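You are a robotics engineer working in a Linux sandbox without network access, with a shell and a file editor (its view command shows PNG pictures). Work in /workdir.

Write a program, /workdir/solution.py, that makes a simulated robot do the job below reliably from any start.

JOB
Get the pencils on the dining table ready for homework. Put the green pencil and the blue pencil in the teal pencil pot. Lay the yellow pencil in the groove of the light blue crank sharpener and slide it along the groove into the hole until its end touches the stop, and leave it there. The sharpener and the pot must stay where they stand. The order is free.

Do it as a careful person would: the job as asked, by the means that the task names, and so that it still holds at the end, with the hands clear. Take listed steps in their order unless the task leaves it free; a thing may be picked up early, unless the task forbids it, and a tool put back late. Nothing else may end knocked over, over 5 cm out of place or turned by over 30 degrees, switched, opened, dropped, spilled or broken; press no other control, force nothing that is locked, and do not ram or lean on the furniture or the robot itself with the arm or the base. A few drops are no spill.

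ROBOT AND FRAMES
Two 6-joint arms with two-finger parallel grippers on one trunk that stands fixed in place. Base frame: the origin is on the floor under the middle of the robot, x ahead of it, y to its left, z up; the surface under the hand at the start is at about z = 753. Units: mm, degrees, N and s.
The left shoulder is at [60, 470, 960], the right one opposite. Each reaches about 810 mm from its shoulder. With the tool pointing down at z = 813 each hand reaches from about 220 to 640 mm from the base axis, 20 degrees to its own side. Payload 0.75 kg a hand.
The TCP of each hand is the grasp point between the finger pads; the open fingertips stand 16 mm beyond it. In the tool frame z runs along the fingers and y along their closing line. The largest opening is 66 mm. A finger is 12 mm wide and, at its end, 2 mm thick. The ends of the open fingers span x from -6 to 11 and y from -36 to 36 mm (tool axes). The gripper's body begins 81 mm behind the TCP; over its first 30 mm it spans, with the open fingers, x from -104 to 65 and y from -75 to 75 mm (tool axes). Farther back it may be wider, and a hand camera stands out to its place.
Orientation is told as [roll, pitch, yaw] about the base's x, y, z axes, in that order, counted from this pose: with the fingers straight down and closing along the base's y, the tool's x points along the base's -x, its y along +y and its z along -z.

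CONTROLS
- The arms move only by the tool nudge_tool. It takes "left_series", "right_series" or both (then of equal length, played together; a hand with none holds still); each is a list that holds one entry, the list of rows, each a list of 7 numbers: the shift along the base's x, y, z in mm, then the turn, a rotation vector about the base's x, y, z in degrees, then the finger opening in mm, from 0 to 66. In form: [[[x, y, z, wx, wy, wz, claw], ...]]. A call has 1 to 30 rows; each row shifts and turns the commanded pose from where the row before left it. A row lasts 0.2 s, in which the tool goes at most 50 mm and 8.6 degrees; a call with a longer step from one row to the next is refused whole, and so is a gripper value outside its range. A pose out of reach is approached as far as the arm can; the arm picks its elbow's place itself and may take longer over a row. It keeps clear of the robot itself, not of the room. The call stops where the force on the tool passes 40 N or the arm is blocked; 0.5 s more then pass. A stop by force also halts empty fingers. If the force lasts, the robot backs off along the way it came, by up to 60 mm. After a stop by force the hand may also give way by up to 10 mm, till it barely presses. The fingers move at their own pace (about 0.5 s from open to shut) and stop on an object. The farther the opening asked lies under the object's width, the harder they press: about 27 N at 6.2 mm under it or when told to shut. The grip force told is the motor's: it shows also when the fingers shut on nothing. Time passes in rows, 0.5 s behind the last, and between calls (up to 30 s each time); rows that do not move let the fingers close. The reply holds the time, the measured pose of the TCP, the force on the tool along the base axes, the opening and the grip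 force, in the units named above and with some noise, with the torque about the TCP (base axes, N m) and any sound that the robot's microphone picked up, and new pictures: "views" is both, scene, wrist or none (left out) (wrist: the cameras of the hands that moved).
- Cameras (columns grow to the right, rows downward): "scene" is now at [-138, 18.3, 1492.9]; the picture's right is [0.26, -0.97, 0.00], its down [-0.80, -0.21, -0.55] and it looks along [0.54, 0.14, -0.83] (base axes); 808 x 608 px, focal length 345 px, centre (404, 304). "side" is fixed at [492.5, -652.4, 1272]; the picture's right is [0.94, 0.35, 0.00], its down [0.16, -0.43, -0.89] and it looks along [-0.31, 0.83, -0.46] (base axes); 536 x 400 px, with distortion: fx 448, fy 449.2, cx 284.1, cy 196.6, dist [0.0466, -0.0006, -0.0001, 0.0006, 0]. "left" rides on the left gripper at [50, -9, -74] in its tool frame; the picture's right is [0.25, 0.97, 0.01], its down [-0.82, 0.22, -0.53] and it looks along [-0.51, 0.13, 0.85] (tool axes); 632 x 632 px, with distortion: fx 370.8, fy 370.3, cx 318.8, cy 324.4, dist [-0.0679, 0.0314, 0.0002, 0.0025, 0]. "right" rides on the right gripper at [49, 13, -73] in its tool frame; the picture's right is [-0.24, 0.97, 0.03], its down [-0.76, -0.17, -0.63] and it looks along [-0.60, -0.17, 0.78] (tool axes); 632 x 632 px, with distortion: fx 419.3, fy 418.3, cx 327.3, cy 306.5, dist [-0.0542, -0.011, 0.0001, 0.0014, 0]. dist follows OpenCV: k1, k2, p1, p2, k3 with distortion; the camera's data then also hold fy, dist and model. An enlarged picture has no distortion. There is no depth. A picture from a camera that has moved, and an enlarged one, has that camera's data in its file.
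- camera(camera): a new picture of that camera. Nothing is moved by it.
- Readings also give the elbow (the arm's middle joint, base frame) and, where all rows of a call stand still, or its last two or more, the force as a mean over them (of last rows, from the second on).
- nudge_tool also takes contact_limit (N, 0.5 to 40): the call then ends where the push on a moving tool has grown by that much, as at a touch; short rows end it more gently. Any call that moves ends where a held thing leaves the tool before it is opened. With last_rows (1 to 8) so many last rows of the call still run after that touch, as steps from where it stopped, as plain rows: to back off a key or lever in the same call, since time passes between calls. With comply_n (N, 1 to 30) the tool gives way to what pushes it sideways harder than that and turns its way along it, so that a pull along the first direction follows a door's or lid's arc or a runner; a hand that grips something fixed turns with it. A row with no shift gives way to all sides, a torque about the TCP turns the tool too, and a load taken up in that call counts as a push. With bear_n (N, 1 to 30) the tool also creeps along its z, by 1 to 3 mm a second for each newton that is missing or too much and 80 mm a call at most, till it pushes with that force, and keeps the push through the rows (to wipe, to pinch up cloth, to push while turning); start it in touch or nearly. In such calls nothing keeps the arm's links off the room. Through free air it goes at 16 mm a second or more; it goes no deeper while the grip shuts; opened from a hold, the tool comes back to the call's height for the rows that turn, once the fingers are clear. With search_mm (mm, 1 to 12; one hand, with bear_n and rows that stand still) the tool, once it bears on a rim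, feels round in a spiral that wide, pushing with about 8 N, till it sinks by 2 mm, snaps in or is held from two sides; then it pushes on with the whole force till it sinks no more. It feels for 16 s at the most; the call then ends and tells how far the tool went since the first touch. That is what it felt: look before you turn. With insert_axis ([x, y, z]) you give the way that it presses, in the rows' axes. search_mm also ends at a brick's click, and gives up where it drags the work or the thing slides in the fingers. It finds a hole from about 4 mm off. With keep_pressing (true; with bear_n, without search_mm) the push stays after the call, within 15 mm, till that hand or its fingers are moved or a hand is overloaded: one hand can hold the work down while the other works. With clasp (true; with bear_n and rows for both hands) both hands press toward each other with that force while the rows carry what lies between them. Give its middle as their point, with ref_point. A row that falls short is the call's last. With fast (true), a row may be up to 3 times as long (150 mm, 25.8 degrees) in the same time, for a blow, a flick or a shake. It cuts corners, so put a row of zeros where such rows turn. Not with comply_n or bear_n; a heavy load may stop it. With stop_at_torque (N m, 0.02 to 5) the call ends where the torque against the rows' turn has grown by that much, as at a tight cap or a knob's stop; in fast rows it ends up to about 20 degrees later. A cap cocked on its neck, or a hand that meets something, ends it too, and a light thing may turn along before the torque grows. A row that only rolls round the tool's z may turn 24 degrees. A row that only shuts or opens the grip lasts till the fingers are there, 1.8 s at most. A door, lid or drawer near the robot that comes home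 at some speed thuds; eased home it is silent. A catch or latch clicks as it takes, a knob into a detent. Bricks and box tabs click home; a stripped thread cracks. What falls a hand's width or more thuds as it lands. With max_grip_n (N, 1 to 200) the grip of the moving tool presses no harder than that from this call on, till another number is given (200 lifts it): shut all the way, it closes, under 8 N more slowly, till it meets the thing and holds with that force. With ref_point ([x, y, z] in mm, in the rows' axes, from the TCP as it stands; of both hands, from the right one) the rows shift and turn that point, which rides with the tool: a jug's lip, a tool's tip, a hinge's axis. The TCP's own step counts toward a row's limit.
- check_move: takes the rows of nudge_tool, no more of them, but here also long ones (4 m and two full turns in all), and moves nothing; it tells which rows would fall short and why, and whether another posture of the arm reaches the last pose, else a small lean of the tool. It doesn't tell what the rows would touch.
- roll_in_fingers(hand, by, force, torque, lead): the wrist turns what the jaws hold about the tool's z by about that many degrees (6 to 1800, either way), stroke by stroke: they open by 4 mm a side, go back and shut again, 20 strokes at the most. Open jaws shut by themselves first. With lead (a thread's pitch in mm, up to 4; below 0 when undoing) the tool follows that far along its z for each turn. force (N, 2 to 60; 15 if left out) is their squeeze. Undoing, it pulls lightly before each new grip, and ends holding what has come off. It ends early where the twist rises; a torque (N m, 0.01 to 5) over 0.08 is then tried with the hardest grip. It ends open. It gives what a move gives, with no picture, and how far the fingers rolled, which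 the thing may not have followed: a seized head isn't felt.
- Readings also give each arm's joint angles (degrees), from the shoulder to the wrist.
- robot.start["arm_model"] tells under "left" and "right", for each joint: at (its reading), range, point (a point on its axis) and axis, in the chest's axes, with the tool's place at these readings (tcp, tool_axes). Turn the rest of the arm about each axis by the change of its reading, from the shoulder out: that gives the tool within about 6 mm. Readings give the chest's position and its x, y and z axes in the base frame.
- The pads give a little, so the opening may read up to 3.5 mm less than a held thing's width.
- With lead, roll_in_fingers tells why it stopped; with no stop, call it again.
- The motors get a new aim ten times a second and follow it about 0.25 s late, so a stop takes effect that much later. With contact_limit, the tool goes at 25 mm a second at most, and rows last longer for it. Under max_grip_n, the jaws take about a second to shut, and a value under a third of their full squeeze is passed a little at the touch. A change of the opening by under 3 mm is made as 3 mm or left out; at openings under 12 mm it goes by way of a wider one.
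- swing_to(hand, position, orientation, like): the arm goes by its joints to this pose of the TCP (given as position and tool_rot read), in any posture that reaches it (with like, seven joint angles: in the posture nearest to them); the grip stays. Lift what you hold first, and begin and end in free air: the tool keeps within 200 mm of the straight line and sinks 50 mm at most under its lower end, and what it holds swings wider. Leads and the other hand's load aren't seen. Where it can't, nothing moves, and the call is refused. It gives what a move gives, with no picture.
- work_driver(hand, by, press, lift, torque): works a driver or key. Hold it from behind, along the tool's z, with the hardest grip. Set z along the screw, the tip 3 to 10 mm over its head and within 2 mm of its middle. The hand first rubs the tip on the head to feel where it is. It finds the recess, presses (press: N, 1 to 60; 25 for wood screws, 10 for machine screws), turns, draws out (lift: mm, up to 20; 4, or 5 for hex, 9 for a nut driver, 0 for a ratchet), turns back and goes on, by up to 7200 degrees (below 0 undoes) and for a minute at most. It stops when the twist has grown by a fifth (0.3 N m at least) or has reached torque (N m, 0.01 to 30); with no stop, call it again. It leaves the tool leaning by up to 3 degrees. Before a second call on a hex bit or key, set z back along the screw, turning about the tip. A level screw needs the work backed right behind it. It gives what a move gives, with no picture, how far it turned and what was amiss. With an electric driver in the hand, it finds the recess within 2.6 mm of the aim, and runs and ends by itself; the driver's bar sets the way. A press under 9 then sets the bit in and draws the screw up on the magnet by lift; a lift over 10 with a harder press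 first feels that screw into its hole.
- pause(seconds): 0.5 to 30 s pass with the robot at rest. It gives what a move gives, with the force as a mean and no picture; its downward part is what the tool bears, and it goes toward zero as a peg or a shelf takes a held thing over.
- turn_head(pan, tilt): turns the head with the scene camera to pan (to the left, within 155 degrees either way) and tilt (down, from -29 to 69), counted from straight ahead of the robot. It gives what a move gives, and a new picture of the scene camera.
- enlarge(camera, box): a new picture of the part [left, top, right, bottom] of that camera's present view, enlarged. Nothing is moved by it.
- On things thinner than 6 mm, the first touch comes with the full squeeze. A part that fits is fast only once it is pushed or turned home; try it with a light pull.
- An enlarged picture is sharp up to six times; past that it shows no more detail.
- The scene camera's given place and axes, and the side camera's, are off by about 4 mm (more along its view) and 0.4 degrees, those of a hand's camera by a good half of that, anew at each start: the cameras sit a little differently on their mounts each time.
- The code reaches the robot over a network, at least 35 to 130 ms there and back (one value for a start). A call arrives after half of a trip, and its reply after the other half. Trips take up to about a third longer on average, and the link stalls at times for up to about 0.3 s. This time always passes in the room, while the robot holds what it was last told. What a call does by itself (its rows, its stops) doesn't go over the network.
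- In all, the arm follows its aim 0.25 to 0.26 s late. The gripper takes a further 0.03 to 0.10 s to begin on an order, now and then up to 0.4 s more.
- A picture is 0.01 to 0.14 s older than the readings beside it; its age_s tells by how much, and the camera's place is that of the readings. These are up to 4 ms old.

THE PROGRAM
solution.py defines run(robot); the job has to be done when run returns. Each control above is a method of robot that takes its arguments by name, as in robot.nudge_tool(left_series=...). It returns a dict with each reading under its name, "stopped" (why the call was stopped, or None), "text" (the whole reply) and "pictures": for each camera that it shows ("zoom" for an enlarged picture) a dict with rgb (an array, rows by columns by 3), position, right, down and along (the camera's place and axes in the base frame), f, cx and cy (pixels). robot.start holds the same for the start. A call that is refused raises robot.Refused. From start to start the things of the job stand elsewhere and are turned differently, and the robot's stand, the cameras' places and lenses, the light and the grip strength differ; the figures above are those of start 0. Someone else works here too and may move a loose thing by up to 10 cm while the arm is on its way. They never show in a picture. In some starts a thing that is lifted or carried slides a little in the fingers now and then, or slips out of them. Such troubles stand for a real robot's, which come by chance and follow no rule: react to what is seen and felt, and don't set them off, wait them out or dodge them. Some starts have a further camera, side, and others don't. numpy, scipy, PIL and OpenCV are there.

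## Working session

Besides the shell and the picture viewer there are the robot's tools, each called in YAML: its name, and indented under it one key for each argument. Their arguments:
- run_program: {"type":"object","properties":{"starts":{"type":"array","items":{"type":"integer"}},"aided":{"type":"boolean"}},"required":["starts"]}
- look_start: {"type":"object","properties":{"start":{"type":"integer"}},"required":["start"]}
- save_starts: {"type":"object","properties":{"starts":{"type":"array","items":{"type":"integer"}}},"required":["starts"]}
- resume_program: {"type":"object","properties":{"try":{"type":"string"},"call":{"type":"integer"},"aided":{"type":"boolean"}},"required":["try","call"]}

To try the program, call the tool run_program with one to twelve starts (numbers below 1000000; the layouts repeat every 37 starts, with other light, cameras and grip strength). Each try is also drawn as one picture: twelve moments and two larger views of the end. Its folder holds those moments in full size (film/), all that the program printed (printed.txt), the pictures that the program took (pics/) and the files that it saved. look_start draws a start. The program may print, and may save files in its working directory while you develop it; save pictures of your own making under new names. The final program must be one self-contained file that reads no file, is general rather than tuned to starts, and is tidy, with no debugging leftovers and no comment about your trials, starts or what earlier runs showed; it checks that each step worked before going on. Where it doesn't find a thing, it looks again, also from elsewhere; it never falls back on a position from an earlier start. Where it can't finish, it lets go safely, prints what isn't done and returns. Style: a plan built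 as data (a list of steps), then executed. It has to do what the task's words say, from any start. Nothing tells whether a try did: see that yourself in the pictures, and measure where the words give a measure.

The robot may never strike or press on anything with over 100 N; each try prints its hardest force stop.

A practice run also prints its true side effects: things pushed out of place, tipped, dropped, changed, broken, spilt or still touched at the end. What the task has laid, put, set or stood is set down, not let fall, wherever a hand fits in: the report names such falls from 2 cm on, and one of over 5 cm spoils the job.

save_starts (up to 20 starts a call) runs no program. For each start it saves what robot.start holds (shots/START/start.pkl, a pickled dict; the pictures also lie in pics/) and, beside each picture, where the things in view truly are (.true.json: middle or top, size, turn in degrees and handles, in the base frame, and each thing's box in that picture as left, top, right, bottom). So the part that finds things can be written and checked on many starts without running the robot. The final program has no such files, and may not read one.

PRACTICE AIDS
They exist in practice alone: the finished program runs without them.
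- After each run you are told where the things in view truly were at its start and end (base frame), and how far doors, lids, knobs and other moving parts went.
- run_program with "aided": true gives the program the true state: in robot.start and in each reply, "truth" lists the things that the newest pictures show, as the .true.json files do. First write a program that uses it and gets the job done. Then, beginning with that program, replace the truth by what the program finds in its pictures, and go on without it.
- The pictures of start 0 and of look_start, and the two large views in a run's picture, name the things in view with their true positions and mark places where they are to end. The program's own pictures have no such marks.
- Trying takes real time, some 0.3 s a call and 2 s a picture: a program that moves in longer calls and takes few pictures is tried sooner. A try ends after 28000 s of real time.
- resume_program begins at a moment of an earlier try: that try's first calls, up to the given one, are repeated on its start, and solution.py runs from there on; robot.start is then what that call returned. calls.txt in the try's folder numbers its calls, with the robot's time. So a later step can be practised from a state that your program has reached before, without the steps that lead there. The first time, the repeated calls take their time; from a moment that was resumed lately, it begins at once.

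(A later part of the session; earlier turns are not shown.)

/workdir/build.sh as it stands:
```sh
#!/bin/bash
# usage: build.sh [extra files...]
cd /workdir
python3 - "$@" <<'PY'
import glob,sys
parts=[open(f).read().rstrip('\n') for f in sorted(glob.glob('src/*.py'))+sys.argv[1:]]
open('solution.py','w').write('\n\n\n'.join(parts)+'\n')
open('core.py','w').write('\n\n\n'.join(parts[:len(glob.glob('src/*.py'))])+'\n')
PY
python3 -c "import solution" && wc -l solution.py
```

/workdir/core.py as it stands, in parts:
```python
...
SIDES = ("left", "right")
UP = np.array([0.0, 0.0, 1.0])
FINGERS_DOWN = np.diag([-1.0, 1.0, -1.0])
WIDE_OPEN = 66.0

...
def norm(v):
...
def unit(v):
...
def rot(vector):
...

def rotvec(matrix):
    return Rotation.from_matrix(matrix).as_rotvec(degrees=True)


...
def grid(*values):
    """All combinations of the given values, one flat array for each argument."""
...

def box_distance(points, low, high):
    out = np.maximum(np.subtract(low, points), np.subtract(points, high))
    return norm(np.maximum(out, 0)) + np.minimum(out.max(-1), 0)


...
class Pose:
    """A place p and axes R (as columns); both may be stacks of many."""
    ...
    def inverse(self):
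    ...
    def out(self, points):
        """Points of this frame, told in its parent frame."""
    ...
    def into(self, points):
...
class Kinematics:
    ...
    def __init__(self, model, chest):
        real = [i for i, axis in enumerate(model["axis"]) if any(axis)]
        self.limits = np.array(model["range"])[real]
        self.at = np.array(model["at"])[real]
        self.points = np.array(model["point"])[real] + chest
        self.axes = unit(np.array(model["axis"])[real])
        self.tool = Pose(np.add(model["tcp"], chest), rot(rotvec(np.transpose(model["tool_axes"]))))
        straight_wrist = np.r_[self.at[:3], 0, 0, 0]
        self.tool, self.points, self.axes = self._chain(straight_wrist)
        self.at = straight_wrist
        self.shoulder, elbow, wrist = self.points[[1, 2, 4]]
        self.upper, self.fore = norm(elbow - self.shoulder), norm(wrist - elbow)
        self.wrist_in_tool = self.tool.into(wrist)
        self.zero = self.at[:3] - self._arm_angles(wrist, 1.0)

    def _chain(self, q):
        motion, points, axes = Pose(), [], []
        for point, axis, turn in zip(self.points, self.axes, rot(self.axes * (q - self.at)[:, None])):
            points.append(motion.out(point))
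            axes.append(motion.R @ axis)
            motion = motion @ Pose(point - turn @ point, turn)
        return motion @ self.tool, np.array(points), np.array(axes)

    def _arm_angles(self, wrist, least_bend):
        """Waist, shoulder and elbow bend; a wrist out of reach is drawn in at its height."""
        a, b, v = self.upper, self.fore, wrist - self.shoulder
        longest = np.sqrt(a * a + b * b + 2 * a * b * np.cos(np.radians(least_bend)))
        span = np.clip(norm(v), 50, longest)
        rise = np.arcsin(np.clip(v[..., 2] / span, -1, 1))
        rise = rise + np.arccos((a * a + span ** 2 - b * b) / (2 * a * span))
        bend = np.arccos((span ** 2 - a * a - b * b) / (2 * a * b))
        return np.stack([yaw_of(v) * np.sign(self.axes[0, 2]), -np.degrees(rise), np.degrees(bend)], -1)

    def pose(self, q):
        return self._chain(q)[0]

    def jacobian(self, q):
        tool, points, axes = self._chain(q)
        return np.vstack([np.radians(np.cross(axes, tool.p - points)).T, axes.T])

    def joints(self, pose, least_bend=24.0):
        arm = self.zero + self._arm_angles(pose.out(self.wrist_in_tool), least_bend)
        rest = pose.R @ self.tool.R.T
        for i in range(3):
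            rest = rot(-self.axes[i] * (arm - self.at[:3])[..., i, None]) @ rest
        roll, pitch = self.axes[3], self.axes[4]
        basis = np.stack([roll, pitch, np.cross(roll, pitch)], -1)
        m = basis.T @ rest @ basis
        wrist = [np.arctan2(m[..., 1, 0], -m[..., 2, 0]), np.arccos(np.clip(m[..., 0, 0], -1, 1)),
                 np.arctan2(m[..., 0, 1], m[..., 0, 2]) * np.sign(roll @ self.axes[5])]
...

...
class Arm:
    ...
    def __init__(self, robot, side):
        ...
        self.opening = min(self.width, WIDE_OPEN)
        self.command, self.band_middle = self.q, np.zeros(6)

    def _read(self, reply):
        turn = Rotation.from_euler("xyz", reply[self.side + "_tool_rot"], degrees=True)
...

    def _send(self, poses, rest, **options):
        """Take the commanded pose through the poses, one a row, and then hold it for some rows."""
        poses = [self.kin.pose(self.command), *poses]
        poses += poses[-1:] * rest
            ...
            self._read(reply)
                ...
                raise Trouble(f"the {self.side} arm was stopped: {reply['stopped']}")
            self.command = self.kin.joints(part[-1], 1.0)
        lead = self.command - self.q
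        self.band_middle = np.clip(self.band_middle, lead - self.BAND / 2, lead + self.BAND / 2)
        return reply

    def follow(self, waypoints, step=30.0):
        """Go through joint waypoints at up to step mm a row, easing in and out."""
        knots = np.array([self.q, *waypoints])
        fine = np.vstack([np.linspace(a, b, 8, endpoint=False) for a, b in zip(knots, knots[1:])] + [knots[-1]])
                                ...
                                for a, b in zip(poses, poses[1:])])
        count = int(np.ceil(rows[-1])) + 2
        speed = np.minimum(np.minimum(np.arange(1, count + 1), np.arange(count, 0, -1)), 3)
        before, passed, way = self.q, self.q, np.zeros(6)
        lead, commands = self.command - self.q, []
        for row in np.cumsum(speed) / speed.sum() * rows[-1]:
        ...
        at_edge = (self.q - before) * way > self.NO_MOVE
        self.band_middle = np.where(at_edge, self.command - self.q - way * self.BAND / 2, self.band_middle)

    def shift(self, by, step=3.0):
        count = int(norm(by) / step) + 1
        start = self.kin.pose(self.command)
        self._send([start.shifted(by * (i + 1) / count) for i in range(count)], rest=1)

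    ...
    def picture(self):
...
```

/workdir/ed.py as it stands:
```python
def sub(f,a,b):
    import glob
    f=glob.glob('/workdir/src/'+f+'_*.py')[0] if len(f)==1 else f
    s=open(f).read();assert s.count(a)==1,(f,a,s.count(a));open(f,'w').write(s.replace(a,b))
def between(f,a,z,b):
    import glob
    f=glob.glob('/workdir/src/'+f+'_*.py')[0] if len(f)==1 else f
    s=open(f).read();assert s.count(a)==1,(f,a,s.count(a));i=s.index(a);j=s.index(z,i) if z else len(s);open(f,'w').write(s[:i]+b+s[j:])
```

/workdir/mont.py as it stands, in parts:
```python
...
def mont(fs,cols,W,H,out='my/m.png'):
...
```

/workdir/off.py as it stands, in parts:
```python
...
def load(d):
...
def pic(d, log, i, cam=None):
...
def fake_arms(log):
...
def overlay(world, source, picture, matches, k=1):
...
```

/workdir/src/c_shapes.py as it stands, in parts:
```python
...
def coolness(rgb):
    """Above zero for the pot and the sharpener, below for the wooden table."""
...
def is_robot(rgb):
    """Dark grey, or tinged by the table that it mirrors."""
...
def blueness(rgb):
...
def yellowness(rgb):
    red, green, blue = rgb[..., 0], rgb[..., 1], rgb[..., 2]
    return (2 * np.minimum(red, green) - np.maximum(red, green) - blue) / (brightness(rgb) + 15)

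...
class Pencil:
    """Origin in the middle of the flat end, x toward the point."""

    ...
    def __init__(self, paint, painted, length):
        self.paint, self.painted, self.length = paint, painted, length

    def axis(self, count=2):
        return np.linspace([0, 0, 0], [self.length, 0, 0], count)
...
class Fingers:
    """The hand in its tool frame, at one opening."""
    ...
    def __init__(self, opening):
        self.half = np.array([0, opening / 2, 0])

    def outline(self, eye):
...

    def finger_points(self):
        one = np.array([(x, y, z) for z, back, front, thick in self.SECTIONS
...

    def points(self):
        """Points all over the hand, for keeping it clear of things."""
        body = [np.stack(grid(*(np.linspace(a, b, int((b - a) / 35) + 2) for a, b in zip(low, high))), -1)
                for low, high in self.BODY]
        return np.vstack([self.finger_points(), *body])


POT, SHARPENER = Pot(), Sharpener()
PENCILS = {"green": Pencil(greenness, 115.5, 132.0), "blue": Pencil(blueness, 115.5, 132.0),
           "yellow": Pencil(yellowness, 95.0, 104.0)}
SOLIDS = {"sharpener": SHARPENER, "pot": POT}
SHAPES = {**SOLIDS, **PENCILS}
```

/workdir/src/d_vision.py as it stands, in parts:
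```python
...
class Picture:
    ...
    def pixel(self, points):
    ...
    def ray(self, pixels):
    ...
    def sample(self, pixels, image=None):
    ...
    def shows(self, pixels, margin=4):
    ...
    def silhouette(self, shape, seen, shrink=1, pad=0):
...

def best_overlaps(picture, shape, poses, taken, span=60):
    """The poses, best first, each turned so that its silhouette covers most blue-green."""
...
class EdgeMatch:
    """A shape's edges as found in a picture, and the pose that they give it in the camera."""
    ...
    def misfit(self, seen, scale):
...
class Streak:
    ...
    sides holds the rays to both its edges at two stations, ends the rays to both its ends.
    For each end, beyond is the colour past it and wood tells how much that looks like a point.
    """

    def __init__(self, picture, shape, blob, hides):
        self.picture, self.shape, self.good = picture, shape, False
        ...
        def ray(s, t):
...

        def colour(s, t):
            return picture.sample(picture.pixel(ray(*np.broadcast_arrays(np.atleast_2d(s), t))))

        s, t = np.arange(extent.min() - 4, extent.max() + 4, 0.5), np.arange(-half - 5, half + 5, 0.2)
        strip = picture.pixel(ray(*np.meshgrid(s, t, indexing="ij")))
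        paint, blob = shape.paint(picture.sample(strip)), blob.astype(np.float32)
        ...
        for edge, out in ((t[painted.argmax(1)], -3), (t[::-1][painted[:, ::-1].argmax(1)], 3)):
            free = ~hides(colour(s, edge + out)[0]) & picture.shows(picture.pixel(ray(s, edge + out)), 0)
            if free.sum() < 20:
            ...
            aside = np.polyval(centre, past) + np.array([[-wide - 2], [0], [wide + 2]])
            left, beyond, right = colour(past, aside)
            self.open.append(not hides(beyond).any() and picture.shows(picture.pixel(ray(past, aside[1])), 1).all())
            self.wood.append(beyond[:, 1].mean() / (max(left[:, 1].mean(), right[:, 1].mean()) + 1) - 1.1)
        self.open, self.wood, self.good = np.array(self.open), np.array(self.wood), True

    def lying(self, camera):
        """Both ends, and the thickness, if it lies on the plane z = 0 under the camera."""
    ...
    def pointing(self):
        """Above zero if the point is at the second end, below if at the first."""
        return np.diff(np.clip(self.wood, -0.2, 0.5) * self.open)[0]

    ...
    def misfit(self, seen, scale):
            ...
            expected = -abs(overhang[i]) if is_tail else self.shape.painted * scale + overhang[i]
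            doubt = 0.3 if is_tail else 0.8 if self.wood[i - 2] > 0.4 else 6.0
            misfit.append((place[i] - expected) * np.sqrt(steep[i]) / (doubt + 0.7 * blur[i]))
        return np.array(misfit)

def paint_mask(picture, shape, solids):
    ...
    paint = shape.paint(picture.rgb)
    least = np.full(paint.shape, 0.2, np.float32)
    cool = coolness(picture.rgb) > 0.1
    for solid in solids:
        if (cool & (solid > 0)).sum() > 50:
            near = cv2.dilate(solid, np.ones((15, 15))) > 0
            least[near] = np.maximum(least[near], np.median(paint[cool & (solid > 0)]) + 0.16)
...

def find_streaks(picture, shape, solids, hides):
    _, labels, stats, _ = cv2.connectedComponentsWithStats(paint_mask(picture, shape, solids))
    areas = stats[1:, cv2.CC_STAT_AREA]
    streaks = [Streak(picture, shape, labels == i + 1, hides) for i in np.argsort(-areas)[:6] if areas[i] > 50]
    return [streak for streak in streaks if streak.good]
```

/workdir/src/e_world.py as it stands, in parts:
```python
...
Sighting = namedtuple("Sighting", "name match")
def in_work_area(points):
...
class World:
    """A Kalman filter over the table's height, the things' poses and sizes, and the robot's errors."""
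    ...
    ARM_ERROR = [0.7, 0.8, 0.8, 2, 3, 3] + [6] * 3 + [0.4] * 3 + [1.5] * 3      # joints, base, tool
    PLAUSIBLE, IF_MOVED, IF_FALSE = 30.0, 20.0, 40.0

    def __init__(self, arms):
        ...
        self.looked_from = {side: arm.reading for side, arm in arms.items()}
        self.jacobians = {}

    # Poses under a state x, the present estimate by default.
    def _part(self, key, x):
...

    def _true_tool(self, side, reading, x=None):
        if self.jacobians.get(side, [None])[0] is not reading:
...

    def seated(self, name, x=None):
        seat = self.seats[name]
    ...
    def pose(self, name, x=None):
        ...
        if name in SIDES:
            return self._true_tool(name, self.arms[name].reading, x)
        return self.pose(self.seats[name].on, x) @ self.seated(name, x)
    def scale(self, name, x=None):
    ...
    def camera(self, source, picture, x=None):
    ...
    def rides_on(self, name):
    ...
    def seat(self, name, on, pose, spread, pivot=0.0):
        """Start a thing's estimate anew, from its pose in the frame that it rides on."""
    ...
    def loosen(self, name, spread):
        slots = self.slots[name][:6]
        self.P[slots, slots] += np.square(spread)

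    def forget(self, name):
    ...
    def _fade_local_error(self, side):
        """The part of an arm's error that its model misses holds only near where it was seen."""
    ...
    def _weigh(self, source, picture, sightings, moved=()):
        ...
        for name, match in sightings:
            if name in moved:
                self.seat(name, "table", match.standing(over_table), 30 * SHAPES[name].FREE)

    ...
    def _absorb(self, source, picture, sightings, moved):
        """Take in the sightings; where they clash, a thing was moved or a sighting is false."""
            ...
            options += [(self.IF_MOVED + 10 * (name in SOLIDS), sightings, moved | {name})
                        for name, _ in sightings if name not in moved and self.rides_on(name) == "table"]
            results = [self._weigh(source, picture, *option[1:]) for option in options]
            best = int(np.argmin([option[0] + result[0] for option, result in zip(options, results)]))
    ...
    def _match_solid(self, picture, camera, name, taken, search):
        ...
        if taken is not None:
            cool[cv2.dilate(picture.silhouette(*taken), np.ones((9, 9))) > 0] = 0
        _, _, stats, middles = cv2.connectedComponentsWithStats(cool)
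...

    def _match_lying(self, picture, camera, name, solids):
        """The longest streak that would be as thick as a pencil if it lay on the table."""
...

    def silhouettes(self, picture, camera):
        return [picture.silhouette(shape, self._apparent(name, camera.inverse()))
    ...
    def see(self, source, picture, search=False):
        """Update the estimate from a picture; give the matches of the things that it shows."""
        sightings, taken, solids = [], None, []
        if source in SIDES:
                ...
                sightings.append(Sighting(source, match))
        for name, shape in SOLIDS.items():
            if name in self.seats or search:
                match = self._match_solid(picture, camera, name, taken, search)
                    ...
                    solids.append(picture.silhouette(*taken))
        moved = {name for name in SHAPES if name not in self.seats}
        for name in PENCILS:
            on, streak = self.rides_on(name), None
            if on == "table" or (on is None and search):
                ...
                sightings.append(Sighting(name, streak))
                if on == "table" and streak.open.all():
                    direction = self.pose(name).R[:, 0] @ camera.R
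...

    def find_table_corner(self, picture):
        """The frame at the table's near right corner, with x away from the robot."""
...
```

```bash
cd /workdir && python3 - <<'EOF'
from ed import *
sub('a','UP = np.array([0.0, 0.0, 1.0])','AHEAD, LEFT, UP = np.eye(3)')
sub('a','WIDE_OPEN = 66.0','WIDE_OPEN, LET_GO, SHUT = 66.0, 20.0, 0.0')
sub('a','''def rotvec(matrix):''','''def turned(axis, angles):
    return rot(np.multiply.outer(angles, axis))


def rotvec(matrix):''')
between('b','        straight_wrist = np.r_','        self.shoulder, elbow','''        for joint in (5, 4, 3):
            straighten = self._motion(joint, -self.at[joint])
            self.tool, self.at[joint] = straighten @ self.tool, 0
            self.points[joint:] = straighten.out(self.points[joint:])
            self.axes[joint:] = self.axes[joint:] @ straighten.R.T
''')
between('b','    def _chain','    def _arm_angles','''    def _motion(self, joint, angle):
        turn = turned(self.axes[joint], angle)
        return Pose(self.points[joint] - turn @ self.points[joint], turn)

''')
between('b','    def pose(self, q):','    def joints','''    def pose(self, q):
        pose = self.tool
        for joint in reversed(range(6)):
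            pose = self._motion(joint, q[..., joint] - self.at[joint]) @ pose
        return pose

''')
sub('b','rest = rot(-self.axes[i] * (arm - self.at[:3])[..., i, None]) @ rest','rest = turned(self.axes[i], self.at[i] - arm[..., i]) @ rest')
between('b','        knots = np.array([self.q','        count = int(np.ceil','''        fine = subdivided([self.q, *waypoints], 8)
        poses = self.kin.pose(fine)
        turns = norm(rotvec(poses.R[1:] @ np.swapaxes(poses.R[:-1], 1, 2)))
        rows = np.maximum(norm(np.diff(poses.p, axis=0)) / step, turns / min(6.0, step / 2))
        rows = np.r_[0, np.cumsum(rows + 1e-6)]
''')
sub('a','''def box_distance''','''def subdivided(knots, parts):
    return np.vstack([np.linspace(a, b, parts, endpoint=False) for a, b in zip(knots, knots[1:])] + [knots[-1]])


def box_distance''')
sub('c','return (2 * np.minimum(red, green)','return 1.5 * (2 * np.minimum(red, green)')
sub('d','''    least = np.full(paint.shape, 0.2, np.float32)
    cool = coolness(picture.rgb) > 0.1
''','''    cool, wood = coolness(picture.rgb) > 0.1, coolness(picture.rgb) < -0.25
    least = np.full(paint.shape, max(0.2, np.median(np.r_[paint[wood], -1]) + 0.3), np.float32)
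''')
sub('d','np.clip(self.wood, -0.2, 0.5)','np.clip(self.wood, -0.1, 1.0)')
between('c','    def finger_points','POT, SHARPENER =','''    def points(self):
        """Points all over the hand, for keeping it clear of things."""
        finger = self.half + [(x, y, z) for z, back, front, thick in subdivided(self.SECTIONS, 2)
                              for x in np.linspace(back, front, int((front - back) / 12) + 2) for y in (0, thick)]
        parts = [finger, finger * [1, -1, 1]]
        for low, high in self.BODY:
            block = np.stack(grid(*(np.linspace(a, b, int((b - a) / 26) + 2) for a, b in zip(low, high))), -1)
            parts.append(block[box_distance(block, low, high) > -1])
        return np.vstack(parts)


''')
sub('c','''        self.paint, self.painted, self.length = paint, painted, length
''','''        self.paint, self.painted, self.length = paint, painted, length
        self.ends = {"tail": Pose(), "point": Pose(AHEAD * length, rot(UP * 180))}
''')
sub('c','"""Origin in the middle of the flat end, x toward the point."""','"""Origin in the middle of the flat tail, x toward the point.  Each end\'s frame faces the other end."""')
sub('e','''        self.jacobians = {}
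''','''        self.votes = dict.fromkeys(PENCILS, 0.0)
''')
between('e','    def _true_tool','    def seated','''    def _arm_error(self, side, x=None):
        error = self._part(("arm", side), x)
        return error[:6], error[6:12] + self._part(("local", side), x), error[12:]

    def tool(self, side, q, x=None):
        """Where the tool truly is when the joints read q."""
        joints, twist, offset = self._arm_error(side, x)
        pose = self.arms[side].kin.pose(q + joints)
        return Pose(pose.out(offset) + twist[:3], rot(twist[3:]) @ pose.R)

    def joints_for(self, side, tool):
        joints, twist, offset = self._arm_error(side)
        pose = Pose(tool.p - twist[:3], rot(-twist[3:]) @ tool.R) @ Pose(-offset)
        return self.arms[side].kin.joints(pose) - joints

''')
sub('e','return self._true_tool(name, self.arms[name].reading, x)','return self.tool(name, self.arms[name].q, x)')
sub('e','''        self.P[slots, slots] += np.square(spread)
''','''        self.P = self.P.copy()
        self.P[slots, slots] += np.square(spread)
''')
sub('e','''            if name in moved:
                self.seat(''','''            if name in moved and self.rides_on(name) in SIDES:
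                self.loosen(name, self.SLIDE_IN_FINGERS)
            elif name in moved:
                self.seat(''')
sub('e','''self.rides_on(name) == "table"]
            results''','''self.rides_on(name) in ("table", *SIDES)]
            results''')
sub('e','''    PLAUSIBLE,''','''    SLIDE_IN_FINGERS = [8, 0.3, 2, 0, 20, 2]
    PLAUSIBLE,''')
between('e','                if on == "table" and streak.open.all():','    def find_table_corner','''        seats = self.seats
        matches = self._absorb(source, picture, sightings, set(SHAPES) - set(seats))
        for name in PENCILS:
            if name in matches and self.rides_on(name) == "table":
                self.votes[name] *= self.seats[name] is seats.get(name)
                self._vote_on_point(name, matches[name], camera)
        return matches

    def _vote_on_point(self, name, streak, camera):
        """Turn a pencil's estimate round when most of the evidence has its point at the other end."""
        direction = self.pose(name).R[:, 0] @ camera.R
        self.votes[name] += streak.pointing() * np.sign((streak.ends[1] - streak.ends[0]) @ direction)
        if self.votes[name] < 0:
            self.votes[name] *= -1
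            self.seat(name, "table", self.seated(name) @ Pose(AHEAD * PENCILS[name].painted, rot(UP * 180)),
                      5 * Pencil.FREE)

''')
sub('e','''        moved = {name for name in SHAPES if name not in self.seats}
''','')
EOF
./build.sh; for s in 3 5 9 11 12; do python3 off.py runs/009_start$s | awk '{print $1,$2,$3,$4; l=$0} END{print l}' | tr '\n' ';'; echo; done | cut -c1-700; python3 - <<'EOF'
from off import *
log,_=load('runs/009_start3');A=fake_arms(log)
for a in A.values():
    q=a.q+np.random.uniform(-15,15,(200,6));P=a.kin.pose(q);P2=a.kin.pose(a.kin.joints(P,1.));print(np.abs(P.p-P2.p).max(),np.abs(P.R-P2.R).max(),a.kin.wrist_in_tool,a.kin.limits.T)
EOF
```

```text
1023 solution.py
runs/009_start3 corner [ 266.81;4 scene 0.5s spgby;5 scene 0.1s gb;6 scene 0.2s spby;7 scene 0.1s pgb;8 scene 0.1s sy;9 scene 0.1s s;11 left 0.2s lspgby;13 left 0.1s sby;15 left 0.1s sby;19 right 0.2s rspgb;21 right 0.1s g;23 right 0.1s g;26 right 0.1s pb;28 right 0.1s b;30 right 0.1s b;30 right 0.1s b s(2.6 -0.2 0.3 |0.3) p(2.4 -0.4 0.3) g(2.5 -3.1 -0.0 |0.1) b(1.8 -0.7 -0.1 |-0.4) y(2.5 -0.1 -0.1 |0.2);
runs/009_start5 corner [ 310.93;4 scene 0.5s spgby;5 scene 0.1s pgb;6 scene 0.1s spg;7 scene 0.1s gb;8 scene 0.1s sy;10 left 0.1s lsy;12 left 0.1s y;14 left 0.1s y;18 right 0.2s rspgb;20 right 0.1s gb;22 right 0.1s g;25 right 0.1s gby;27 right 0.1s by;29 right 0.1s y;29 right 0.1s y s(2.0 -2.1 1.2 |-0.1) p(2.3 -2.3 1.2) g(2.0 -3.2 0.8 |-0.3) b(2.4 -0.4 0.8 |0.3) y(2.3 -1.5 0.8 |-0.0);
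runs/009_start9 corner [ 337.17;4 scene 0.5s spgby;5 scene 0.1s gb;6 scene 0.1s pby;7 scene 0.1s pgby;8 scene 0.1s spby;10 left 0.2s lpgby;12 left 0.1s py;14 left 0.1s pgy;18 right 0.3s rspgby;20 right 0.1s gb;22 right 0.1s g;25 right 0.1s gb;27 right 0.1s gb;29 right 0.1s gb;29 right 0.1s gb s(5.1 -2.9 0.4 |0.2) p(5.3 -2.8 0.4) g(4.3 -3.2 0.9 |0.0) b(5.1 -4.2 1.0 |-0.6) y(5.1 -2.5 0.9 |-0.6);
runs/009_start11 corner [ 313.1;4 scene 0.5s spgby;5 scene 0.1s pg;6 scene 0.2s spgy;7 scene 0.1s gb;8 scene 0.2s spy;9 scene 0.1s spy;11 left 0.9s lspgy;13 left 0.1s spy;18 right 0.2s rpgby;20 right 0.1s gb;22 right 0.1s g;26 right 0.1s b;28 right 0.1s b;30 right 0.1s b;30 right 0.1s b s(4.8 -2.0 0.4 |0.1) p(4.8 -1.3 0.4) g(3.3 -2.3 -0.0 |-0.5) b(2.9 -0.5 -0.1 |-0.2) y(5.5 -1.0 -0.0 |-0.7);
runs/009_start12 corner [ 209.14;4 scene 0.5s spgby;5 scene 0.1s pg;6 scene 0.2s spgby;7 scene 0.1s sby;8 scene 0.2s spby;11 left 0.1s lb;13 left 0.1s b;15 left 0.1s b;20 right 0.2s rpgb;22 right 0.1s gb;24 right 0.1s gb;27 right 0.2s spgby;29 right 0.2s spby;29 right 0.2s spby s(9.6 -1.3 0.8 |0.2) p(10.2 -1.6 0.8) g(11.5 -2.9 0.4 |0.6) b(10.6 -1.8 0.5 |0.3) y(9.9 -1.2 0.4 |-0.3);
0.07158273752827427 3.746751049812924e-05 [  -0.16   -0.02 -199.72] [[-175. -104.    2. -175. -105. -175.]
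 [ 175.   70.  178.  175.  126.  175.]]
0.029115819470234783 0.0001010608320629186 [  -0.09   -0.03 -199.72] [[-175. -104.    2. -175. -105. -175.]
 [ 175.   70.  178.  175.  126.  175.]]
```

```bash
cd /workdir && cat > t13.py <<'EOF'
from off import *
import glob
ims=[]
for d in sorted(glob.glob('runs/009_*')):
    log, _ = load(d); A = fake_arms(log); W = World(A); nz = 0
    for i, (name, kw, r) in enumerate(log):
        if 'left_position' in r:
            for a in A.values(): a._read(r)
        if not r['pictures'] or name in ('start', 'turn_head'): continue
        p = pic(d, log, i); src = 'scene' if name == 'enlarge' else next(iter(r['pictures']))
        m = W.see(src, p, search=nz == 0)
        if nz==0:
            W.find_table_corner(p);im=overlay(W,src,p,m)
            px=p.pixel(W.camera('scene',p).into((W.pose('table')@W.corner).out([[300,0,0],[0,0,0],[0,600,0]])))
            cv2.polylines(im,[px.astype(np.int32)],False,(0,255,255),2);ims.append(im)
        if d.endswith('t5') and i==29: last=overlay(W,src,p,m)
        nz+=1
    print(d,np.array([W.scale(n) for n in SHAPES])*100)
mont(ims+[last],3,480,360)
EOF
python3 t13.py
```

```text
runs/009_start0 [100.05 100.33  99.46  98.97  99.62]
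runs/009_start1 [ 99.57  99.88  98.36  98.75 100.57]
runs/009_start11 [100.27 100.63  99.75  99.04 100.61]
runs/009_start12 [100.11 100.39  98.97  99.27 100.31]
runs/009_start2 [100.27 100.39  99.55  99.06 100.  ]
runs/009_start3 [100.57 100.67  99.09  99.41  99.74]
runs/009_start5 [ 99.99 100.12  98.69  98.74  99.93]
runs/009_start9 [ 99.91 100.32  98.72  98.34  99.69]
```

View /workdir/my/m.png

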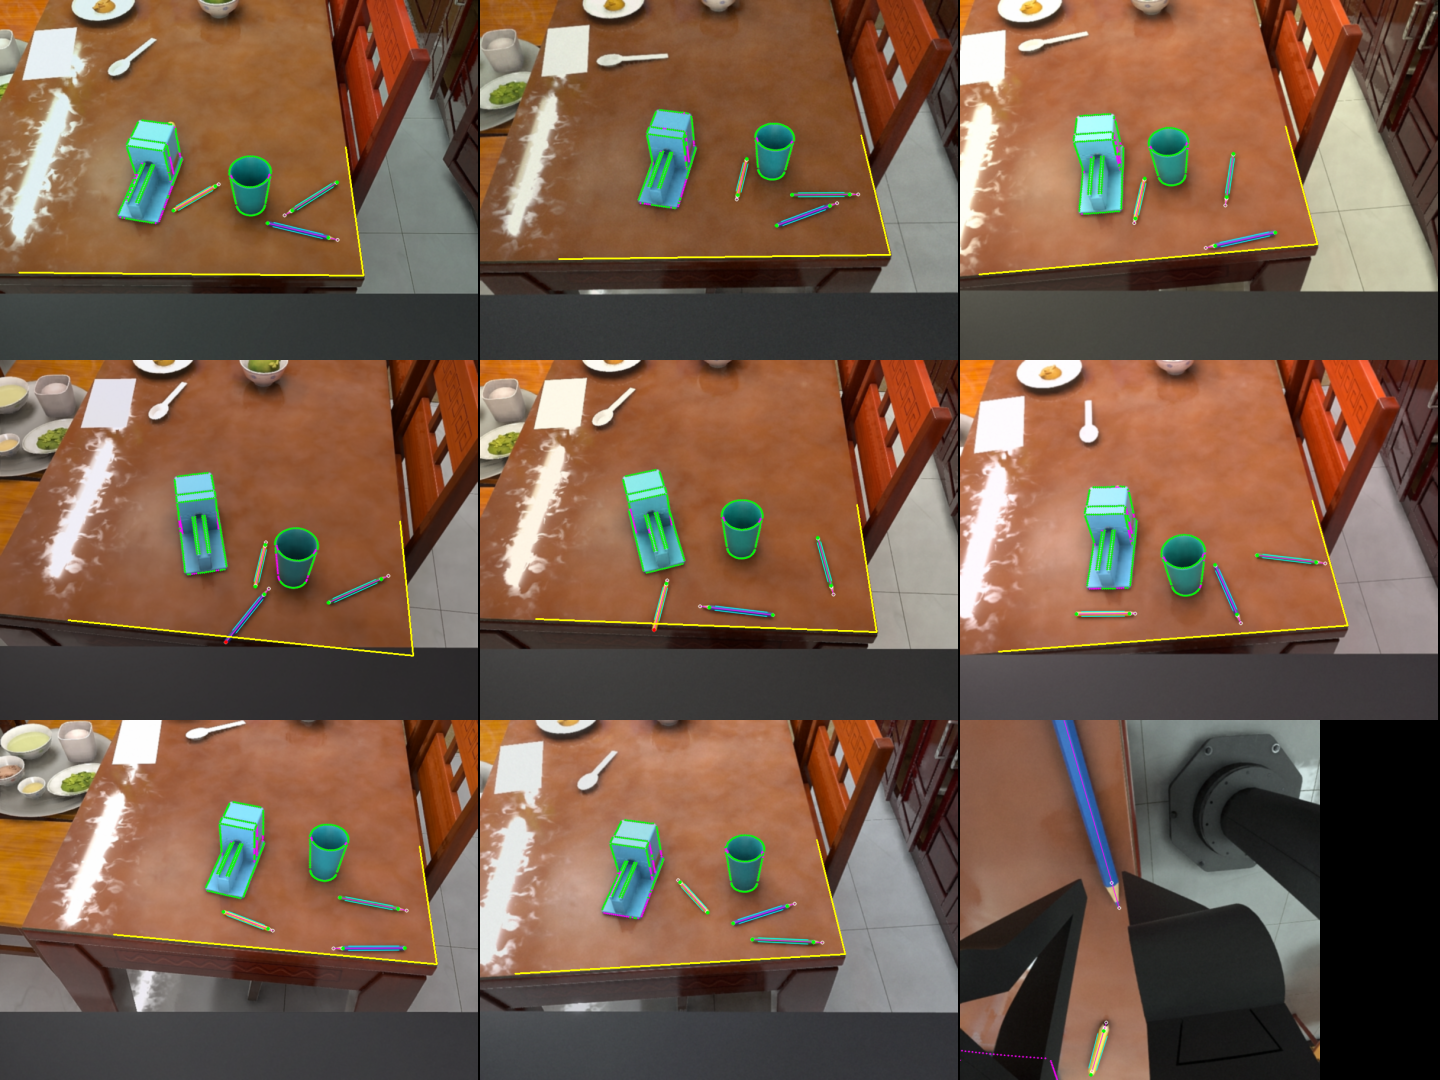

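```bash
cd /workdir && cat > t11.py <<'EOF'
from off import *
d='runs/009_start5';log,_=load(d);p=pic(d,log,29)
y=blueness(p.rgb)
print(y[100,192:250:2]);print(p.rgb[100,190:252:4].astype(int).tolist());print(is_robot(p.rgb[100,190:252:2])*1)
for s in find_streaks(p,PENCILS['blue'],[],is_robot):print(p.pixel(s.sides),p.pixel(s.ends),s.open,s.wood)
EOF
python3 t11.py; ls src
```

```text
[ 0.25  0.38  0.38  0.36  0.36  0.36  0.37  0.37  0.37  0.37  0.38  0.37  0.39  0.39  0.39  0.4   0.38  0.3  -0.17 -0.36 -0.36 -0.38 -0.38 -0.4  -0.4  -0.42 -0.43 -0.43 -0.44]
[[96, 72, 69], [57, 82, 141], [63, 116, 189], [59, 119, 195], [56, 117, 195], [56, 118, 197], [51, 109, 183], [40, 88, 154], [40, 85, 150], [58, 69, 105], [81, 54, 47], [97, 68, 55], [108, 76, 59], [115, 78, 60], [123, 83, 63], [132, 88, 67]]
[1 1 0 0 0 0 0 0 0 0 0 0 0 0 0 0 0 0 0 1 1 1 0 0 0 0 0 0 0 0 0]
a_geometry.py
b_arm.py
c_shapes.py
d_vision.py
e_world.py
```

```bash
cd /workdir && python3 - <<'EOF'
from ed import *
sub('d','''    For each end, beyond is the colour past it and wood tells how much that looks like a point.
    """

    def __init__(self, picture, shape, blob, hides):''','''    For each end, open tells whether it is in plain view and wood how much it looks like a point.
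    The masks mark what may hide a side or an end.
    """

    def __init__(self, picture, shape, blob, side_mask, end_mask):''')
sub('d','''        def colour(s, t):
            return picture.sample(picture.pixel(ray(*np.broadcast_arrays(np.atleast_2d(s), t))))
''','''        def at(s, t):
            return picture.pixel(ray(*np.broadcast_arrays(np.atleast_2d(s), t)))

        def in_view(pixels, mask):
            return (picture.shows(pixels, 1) & (picture.sample(pixels, mask.astype(np.uint8)) == 0))[0]
''')
sub('d','strip = picture.pixel(ray(*np.meshgrid(s, t, indexing="ij")))','strip = at(s[:, None], t)')
sub('d','free = ~hides(colour(s, edge + out)[0]) & picture.shows(picture.pixel(ray(s, edge + out)), 0)','free = in_view(at(s, edge + out), side_mask)')
between('d','            left, beyond, right = colour','        self.open, self.wood, self.good =','''            left, beyond, right = picture.sample(at(past, aside))[..., 1].mean(1)
            self.open.append(in_view(at(past, aside[1]), end_mask).all())
            self.wood.append(beyond / (max(left, right) + 1) - 1.1)
''')
between('d','            doubt = 0.3 if is_tail','        return np.array(misfit)','''            if is_tail or self.wood[i - 2] > 0.4:
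                misfit.append((place[i] - expected) * np.sqrt(steep[i]) / ((0.3 if is_tail else 0.8) + 0.7 * blur[i]))
''')
sub('d','def find_streaks(picture, shape, solids, hides):','def find_streaks(picture, shape, solids, *masks):')
sub('d','labels == i + 1, hides)','labels == i + 1, *masks)')
sub('c','115.5, 132.0), "blue": Pencil(blueness, 115.5, 132.0)','114.2, 130.0), "blue": Pencil(blueness, 114.2, 130.0)')
sub('c','''        self.half = np.array([0, opening / 2, 0])
''','''        self.half = LEFT * opening / 2
        finger = self.half + [(x, y, z) for z, back, front, thick in subdivided(self.SECTIONS, 2)
                              for x in np.linspace(back, front, int((front - back) / 12) + 2) for y in (0, thick)]
        self.hulls = [finger, finger * [1, -1, 1]]
''')
between('c','''        finger = self.half + [(x, y, z) for z, back, front, thick in subdivided(self.SECTIONS, 2)
                              for x in np.linspace(back, front, int((front - back) / 12) + 2) for y in (0, thick)]
        parts''','        for low, high in self.BODY','''        parts = list(self.hulls)
''')
between('e','    def _match_lying','    def silhouettes','''    def _match_pencil(self, picture, camera, name, solids, fingers):
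        shape, on, robot = PENCILS[name], self.rides_on(name), is_robot(picture.rgb)
        behind = (coolness(picture.rgb) > 0.15) & (sum(widened(solid) for solid in solids) > 0)
        if on in (None, "table"):
            streaks = find_streaks(picture, shape, solids, (robot & fingers) | behind, robot | behind)
            return self._longest_lying(streaks, self.pose("table").inverse() @ camera)
        in_hand, seen = on in SIDES, camera.inverse() @ self.pose(name)
        rays = unit(seen.out(shape.axis(30)))
        for streak in find_streaks(picture, shape, solids, robot & fingers & in_hand, (robot | behind) & in_hand):
            if norm(rays[:, None] - streak.sides[0]).min(0).max() * norm(seen.p) < (35 if in_hand else 15):
                return streak
        return None

    @staticmethod
    def _longest_lying(streaks, camera):
        """The longest streak that would be as thick as a pencil if it lay on the table."""
        longest, best = 22.0, None
        for streak in streaks:
            ends, thickness = streak.lying(camera)
            length = norm(ends[1] - ends[0])
            if 4.5 < thickness < 11 and longest < length < 1.25 * streak.shape.painted and in_work_area(ends):
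                longest, best = length, streak
        return best

''')
between('e','        sightings, taken, solids = [], None, []','        for name, shape in SOLIDS.items():\n            if name in self.seats or search','''        sightings, taken, solids, fingers = [], None, [], False
        if source in SIDES:
            self._fade_local_error(source)
        camera = self.camera(source, picture)
        if source in SIDES:
            shape, seen = Fingers(self.arms[source].width), camera.inverse() @ self.pose(source)
            fingers = widened(picture.silhouette(shape, seen), 41)
            match = EdgeMatch(picture, shape, seen, (35, 15, 6, 3), np.array([0.03] * 3 + [3] * 3))
            if match.good and self.arms[source].width > 45:
                sightings.append(Sighting(source, match))
''')
between('e','            on, streak = self.rides_on(name), None','        seats = self.seats','''            if self.rides_on(name) != "pot" and (name in self.seats or search):
                streak = self._match_pencil(picture, camera, name, solids, fingers)
                if streak:
                    sightings.append(Sighting(name, streak))
''')
sub('d','''def best_overlaps(''','''def widened(mask, size=15):
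    return cv2.dilate(mask, np.ones((size, size))) > 0


def best_overlaps(''')
sub('d','near = cv2.dilate(solid, np.ones((15, 15))) > 0','near = widened(solid)')
sub('e','cool[cv2.dilate(picture.silhouette(*taken), np.ones((9, 9))) > 0] = 0','cool[widened(picture.silhouette(*taken))] = 0')
# arm keeps its commanded pose
sub('b','self.command, self.band_middle = self.q, np.zeros(6)\n\n','self.aim, self.band_middle = self.reading, np.zeros(6)\n\n')
sub('b','''    def _send(''','''    def _lead(self):
        return self.kin.joints(self.aim, 1.0) - self.q

    def _send(''')
sub('b','poses = [self.kin.pose(self.command), *poses]','poses = [self.aim, *poses]')
sub('b','self.command, self.band_middle = self.q, np.zeros(6)','self.aim, self.band_middle = self.reading, np.zeros(6)')
sub('b','''            self.command = self.kin.joints(part[-1], 1.0)
        lead = self.command - self.q
''','''            self.aim = part[-1]
        lead = self._lead()
''')
sub('b','lead, commands = self.command - self.q, []','lead, commands = self._lead(), []')
sub('b','np.where(at_edge, self.command - self.q - way','np.where(at_edge, self._lead() - way')
sub('b','''        start = self.kin.pose(self.command)
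        self._send([start.shifted''','''        self._send([self.aim.shifted''')
EOF
./build.sh; for s in 0 1 2 3 5 9 11 12; do python3 off.py runs/009_start$s | awk '{print $1 substr($2,1,1),$4; l=$0} END{print l}' | tr '\n' ';'; echo; done | cut -c1-700
```

```text
1037 solution.py
runs/009_start0c 247.92;4s spgby;5s pgb;6s spgby;7s pgb;8s spy;9s sy;11l lspby;13l spy;17r rg;19r g;21r g;24r spgby;26r sgby;26 right 0.9s sgby s(-0.9 1.3 1.0 |0.1) p(0.0 1.3 1.0) g(-0.2 1.7 1.6 |0.4) b(0.1 1.8 1.5 |-0.1) y(-0.1 1.0 1.6 |0.1);
runs/009_start1c 294.99;4s spgby;5s pgb;6s pgy;7s pgby;8s spgby;11r rspgby;13r gby;16r gby;18r gby;20r gb;20 right 0.2s gb s(-1.3 -1.8 4.3 |0.8) p(0.8 -1.1 4.3) g(0.9 -1.0 3.9 |0.3) b(1.5 -2.0 3.9 |0.5) y(1.3 -2.0 3.9 |0.2);
runs/009_start2c 251.76;4s spgby;5s gb;6s sp;7s by;8s sby;11l lby;13l y;15l y;20r rpg;22r g;24r g;27r gb;29r b;31r b;31 right 0.2s b s(3.4 0.3 1.7 |0.4) p(4.6 1.4 1.7) g(4.6 0.8 1.3 |0.2) b(3.2 0.8 1.3 |0.3) y(6.7 2.2 1.3 |0.4);
runs/009_start3c 265.59;4s spgby;5s gb;6s spby;7s pgb;8s sy;9s s;11l lspgby;13l sby;15l sby;19r rspgb;21r g;23r g;26r pb;28r b;30r b;30 right 0.2s b s(1.9 -0.4 1.1 |0.3) p(1.9 -0.3 1.1) g(2.0 -1.9 0.7 |0.1) b(2.1 -0.2 0.7 |-0.4) y(2.0 -0.3 0.7 |0.2);
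runs/009_start5c 310.15;4s spgby;5s pgb;6s spg;7s gb;8s sy;10l lsy;12l y;14l y;18r rspgb;20r gb;22r g;25r gby;27r by;29r by;29 right 0.2s by s(1.3 -2.5 1.9 |-0.1) p(1.6 -2.3 1.9) g(1.6 -2.2 1.5 |-0.3) b(2.0 -1.0 1.5 |0.3) y(1.8 -1.9 1.5 |-0.0);
runs/009_start9c 336.4;4s spgby;5s gb;6s pby;7s pgby;8s spby;10l lpgby;12l py;14l pgy;18r rspgby;20r gb;22r gb;25r gb;27r gb;29r gb;29 right 0.2s gb s(4.8 -3.3 0.9 |0.2) p(5.0 -2.9 0.9) g(4.2 -2.3 1.5 |0.0) b(4.5 -3.5 1.5 |-0.6) y(4.9 -2.8 1.5 |-0.6);
runs/009_start11c 311.96;4s spgby;5s pg;6s spgy;7s gb;8s spy;9s spy;11l lspgy;13l spy;18r rpgby;20r gb;22r g;26r b;28r b;30r b;30 right 0.2s b s(4.5 -2.2 0.8 |0.1) p(4.4 -1.4 0.8) g(3.7 -2.4 0.4 |-0.5) b(2.9 -1.2 0.4 |-0.2) y(5.1 -1.2 0.4 |-0.7);
runs/009_start12c 208.71;4s spgby;5s pg;6s spgby;7s sby;8s spby;11l lb;13l b;15l b;20r rpgb;22r gb;24r gb;27r spgby;29r spby;29 right 0.3s spby s(9.3 -1.5 1.2 |0.2) p(10.0 -1.6 1.2) g(10.8 -2.1 0.8 |0.6) b(9.9 -1.5 0.8 |0.3) y(9.6 -1.3 0.8 |-0.3);
```

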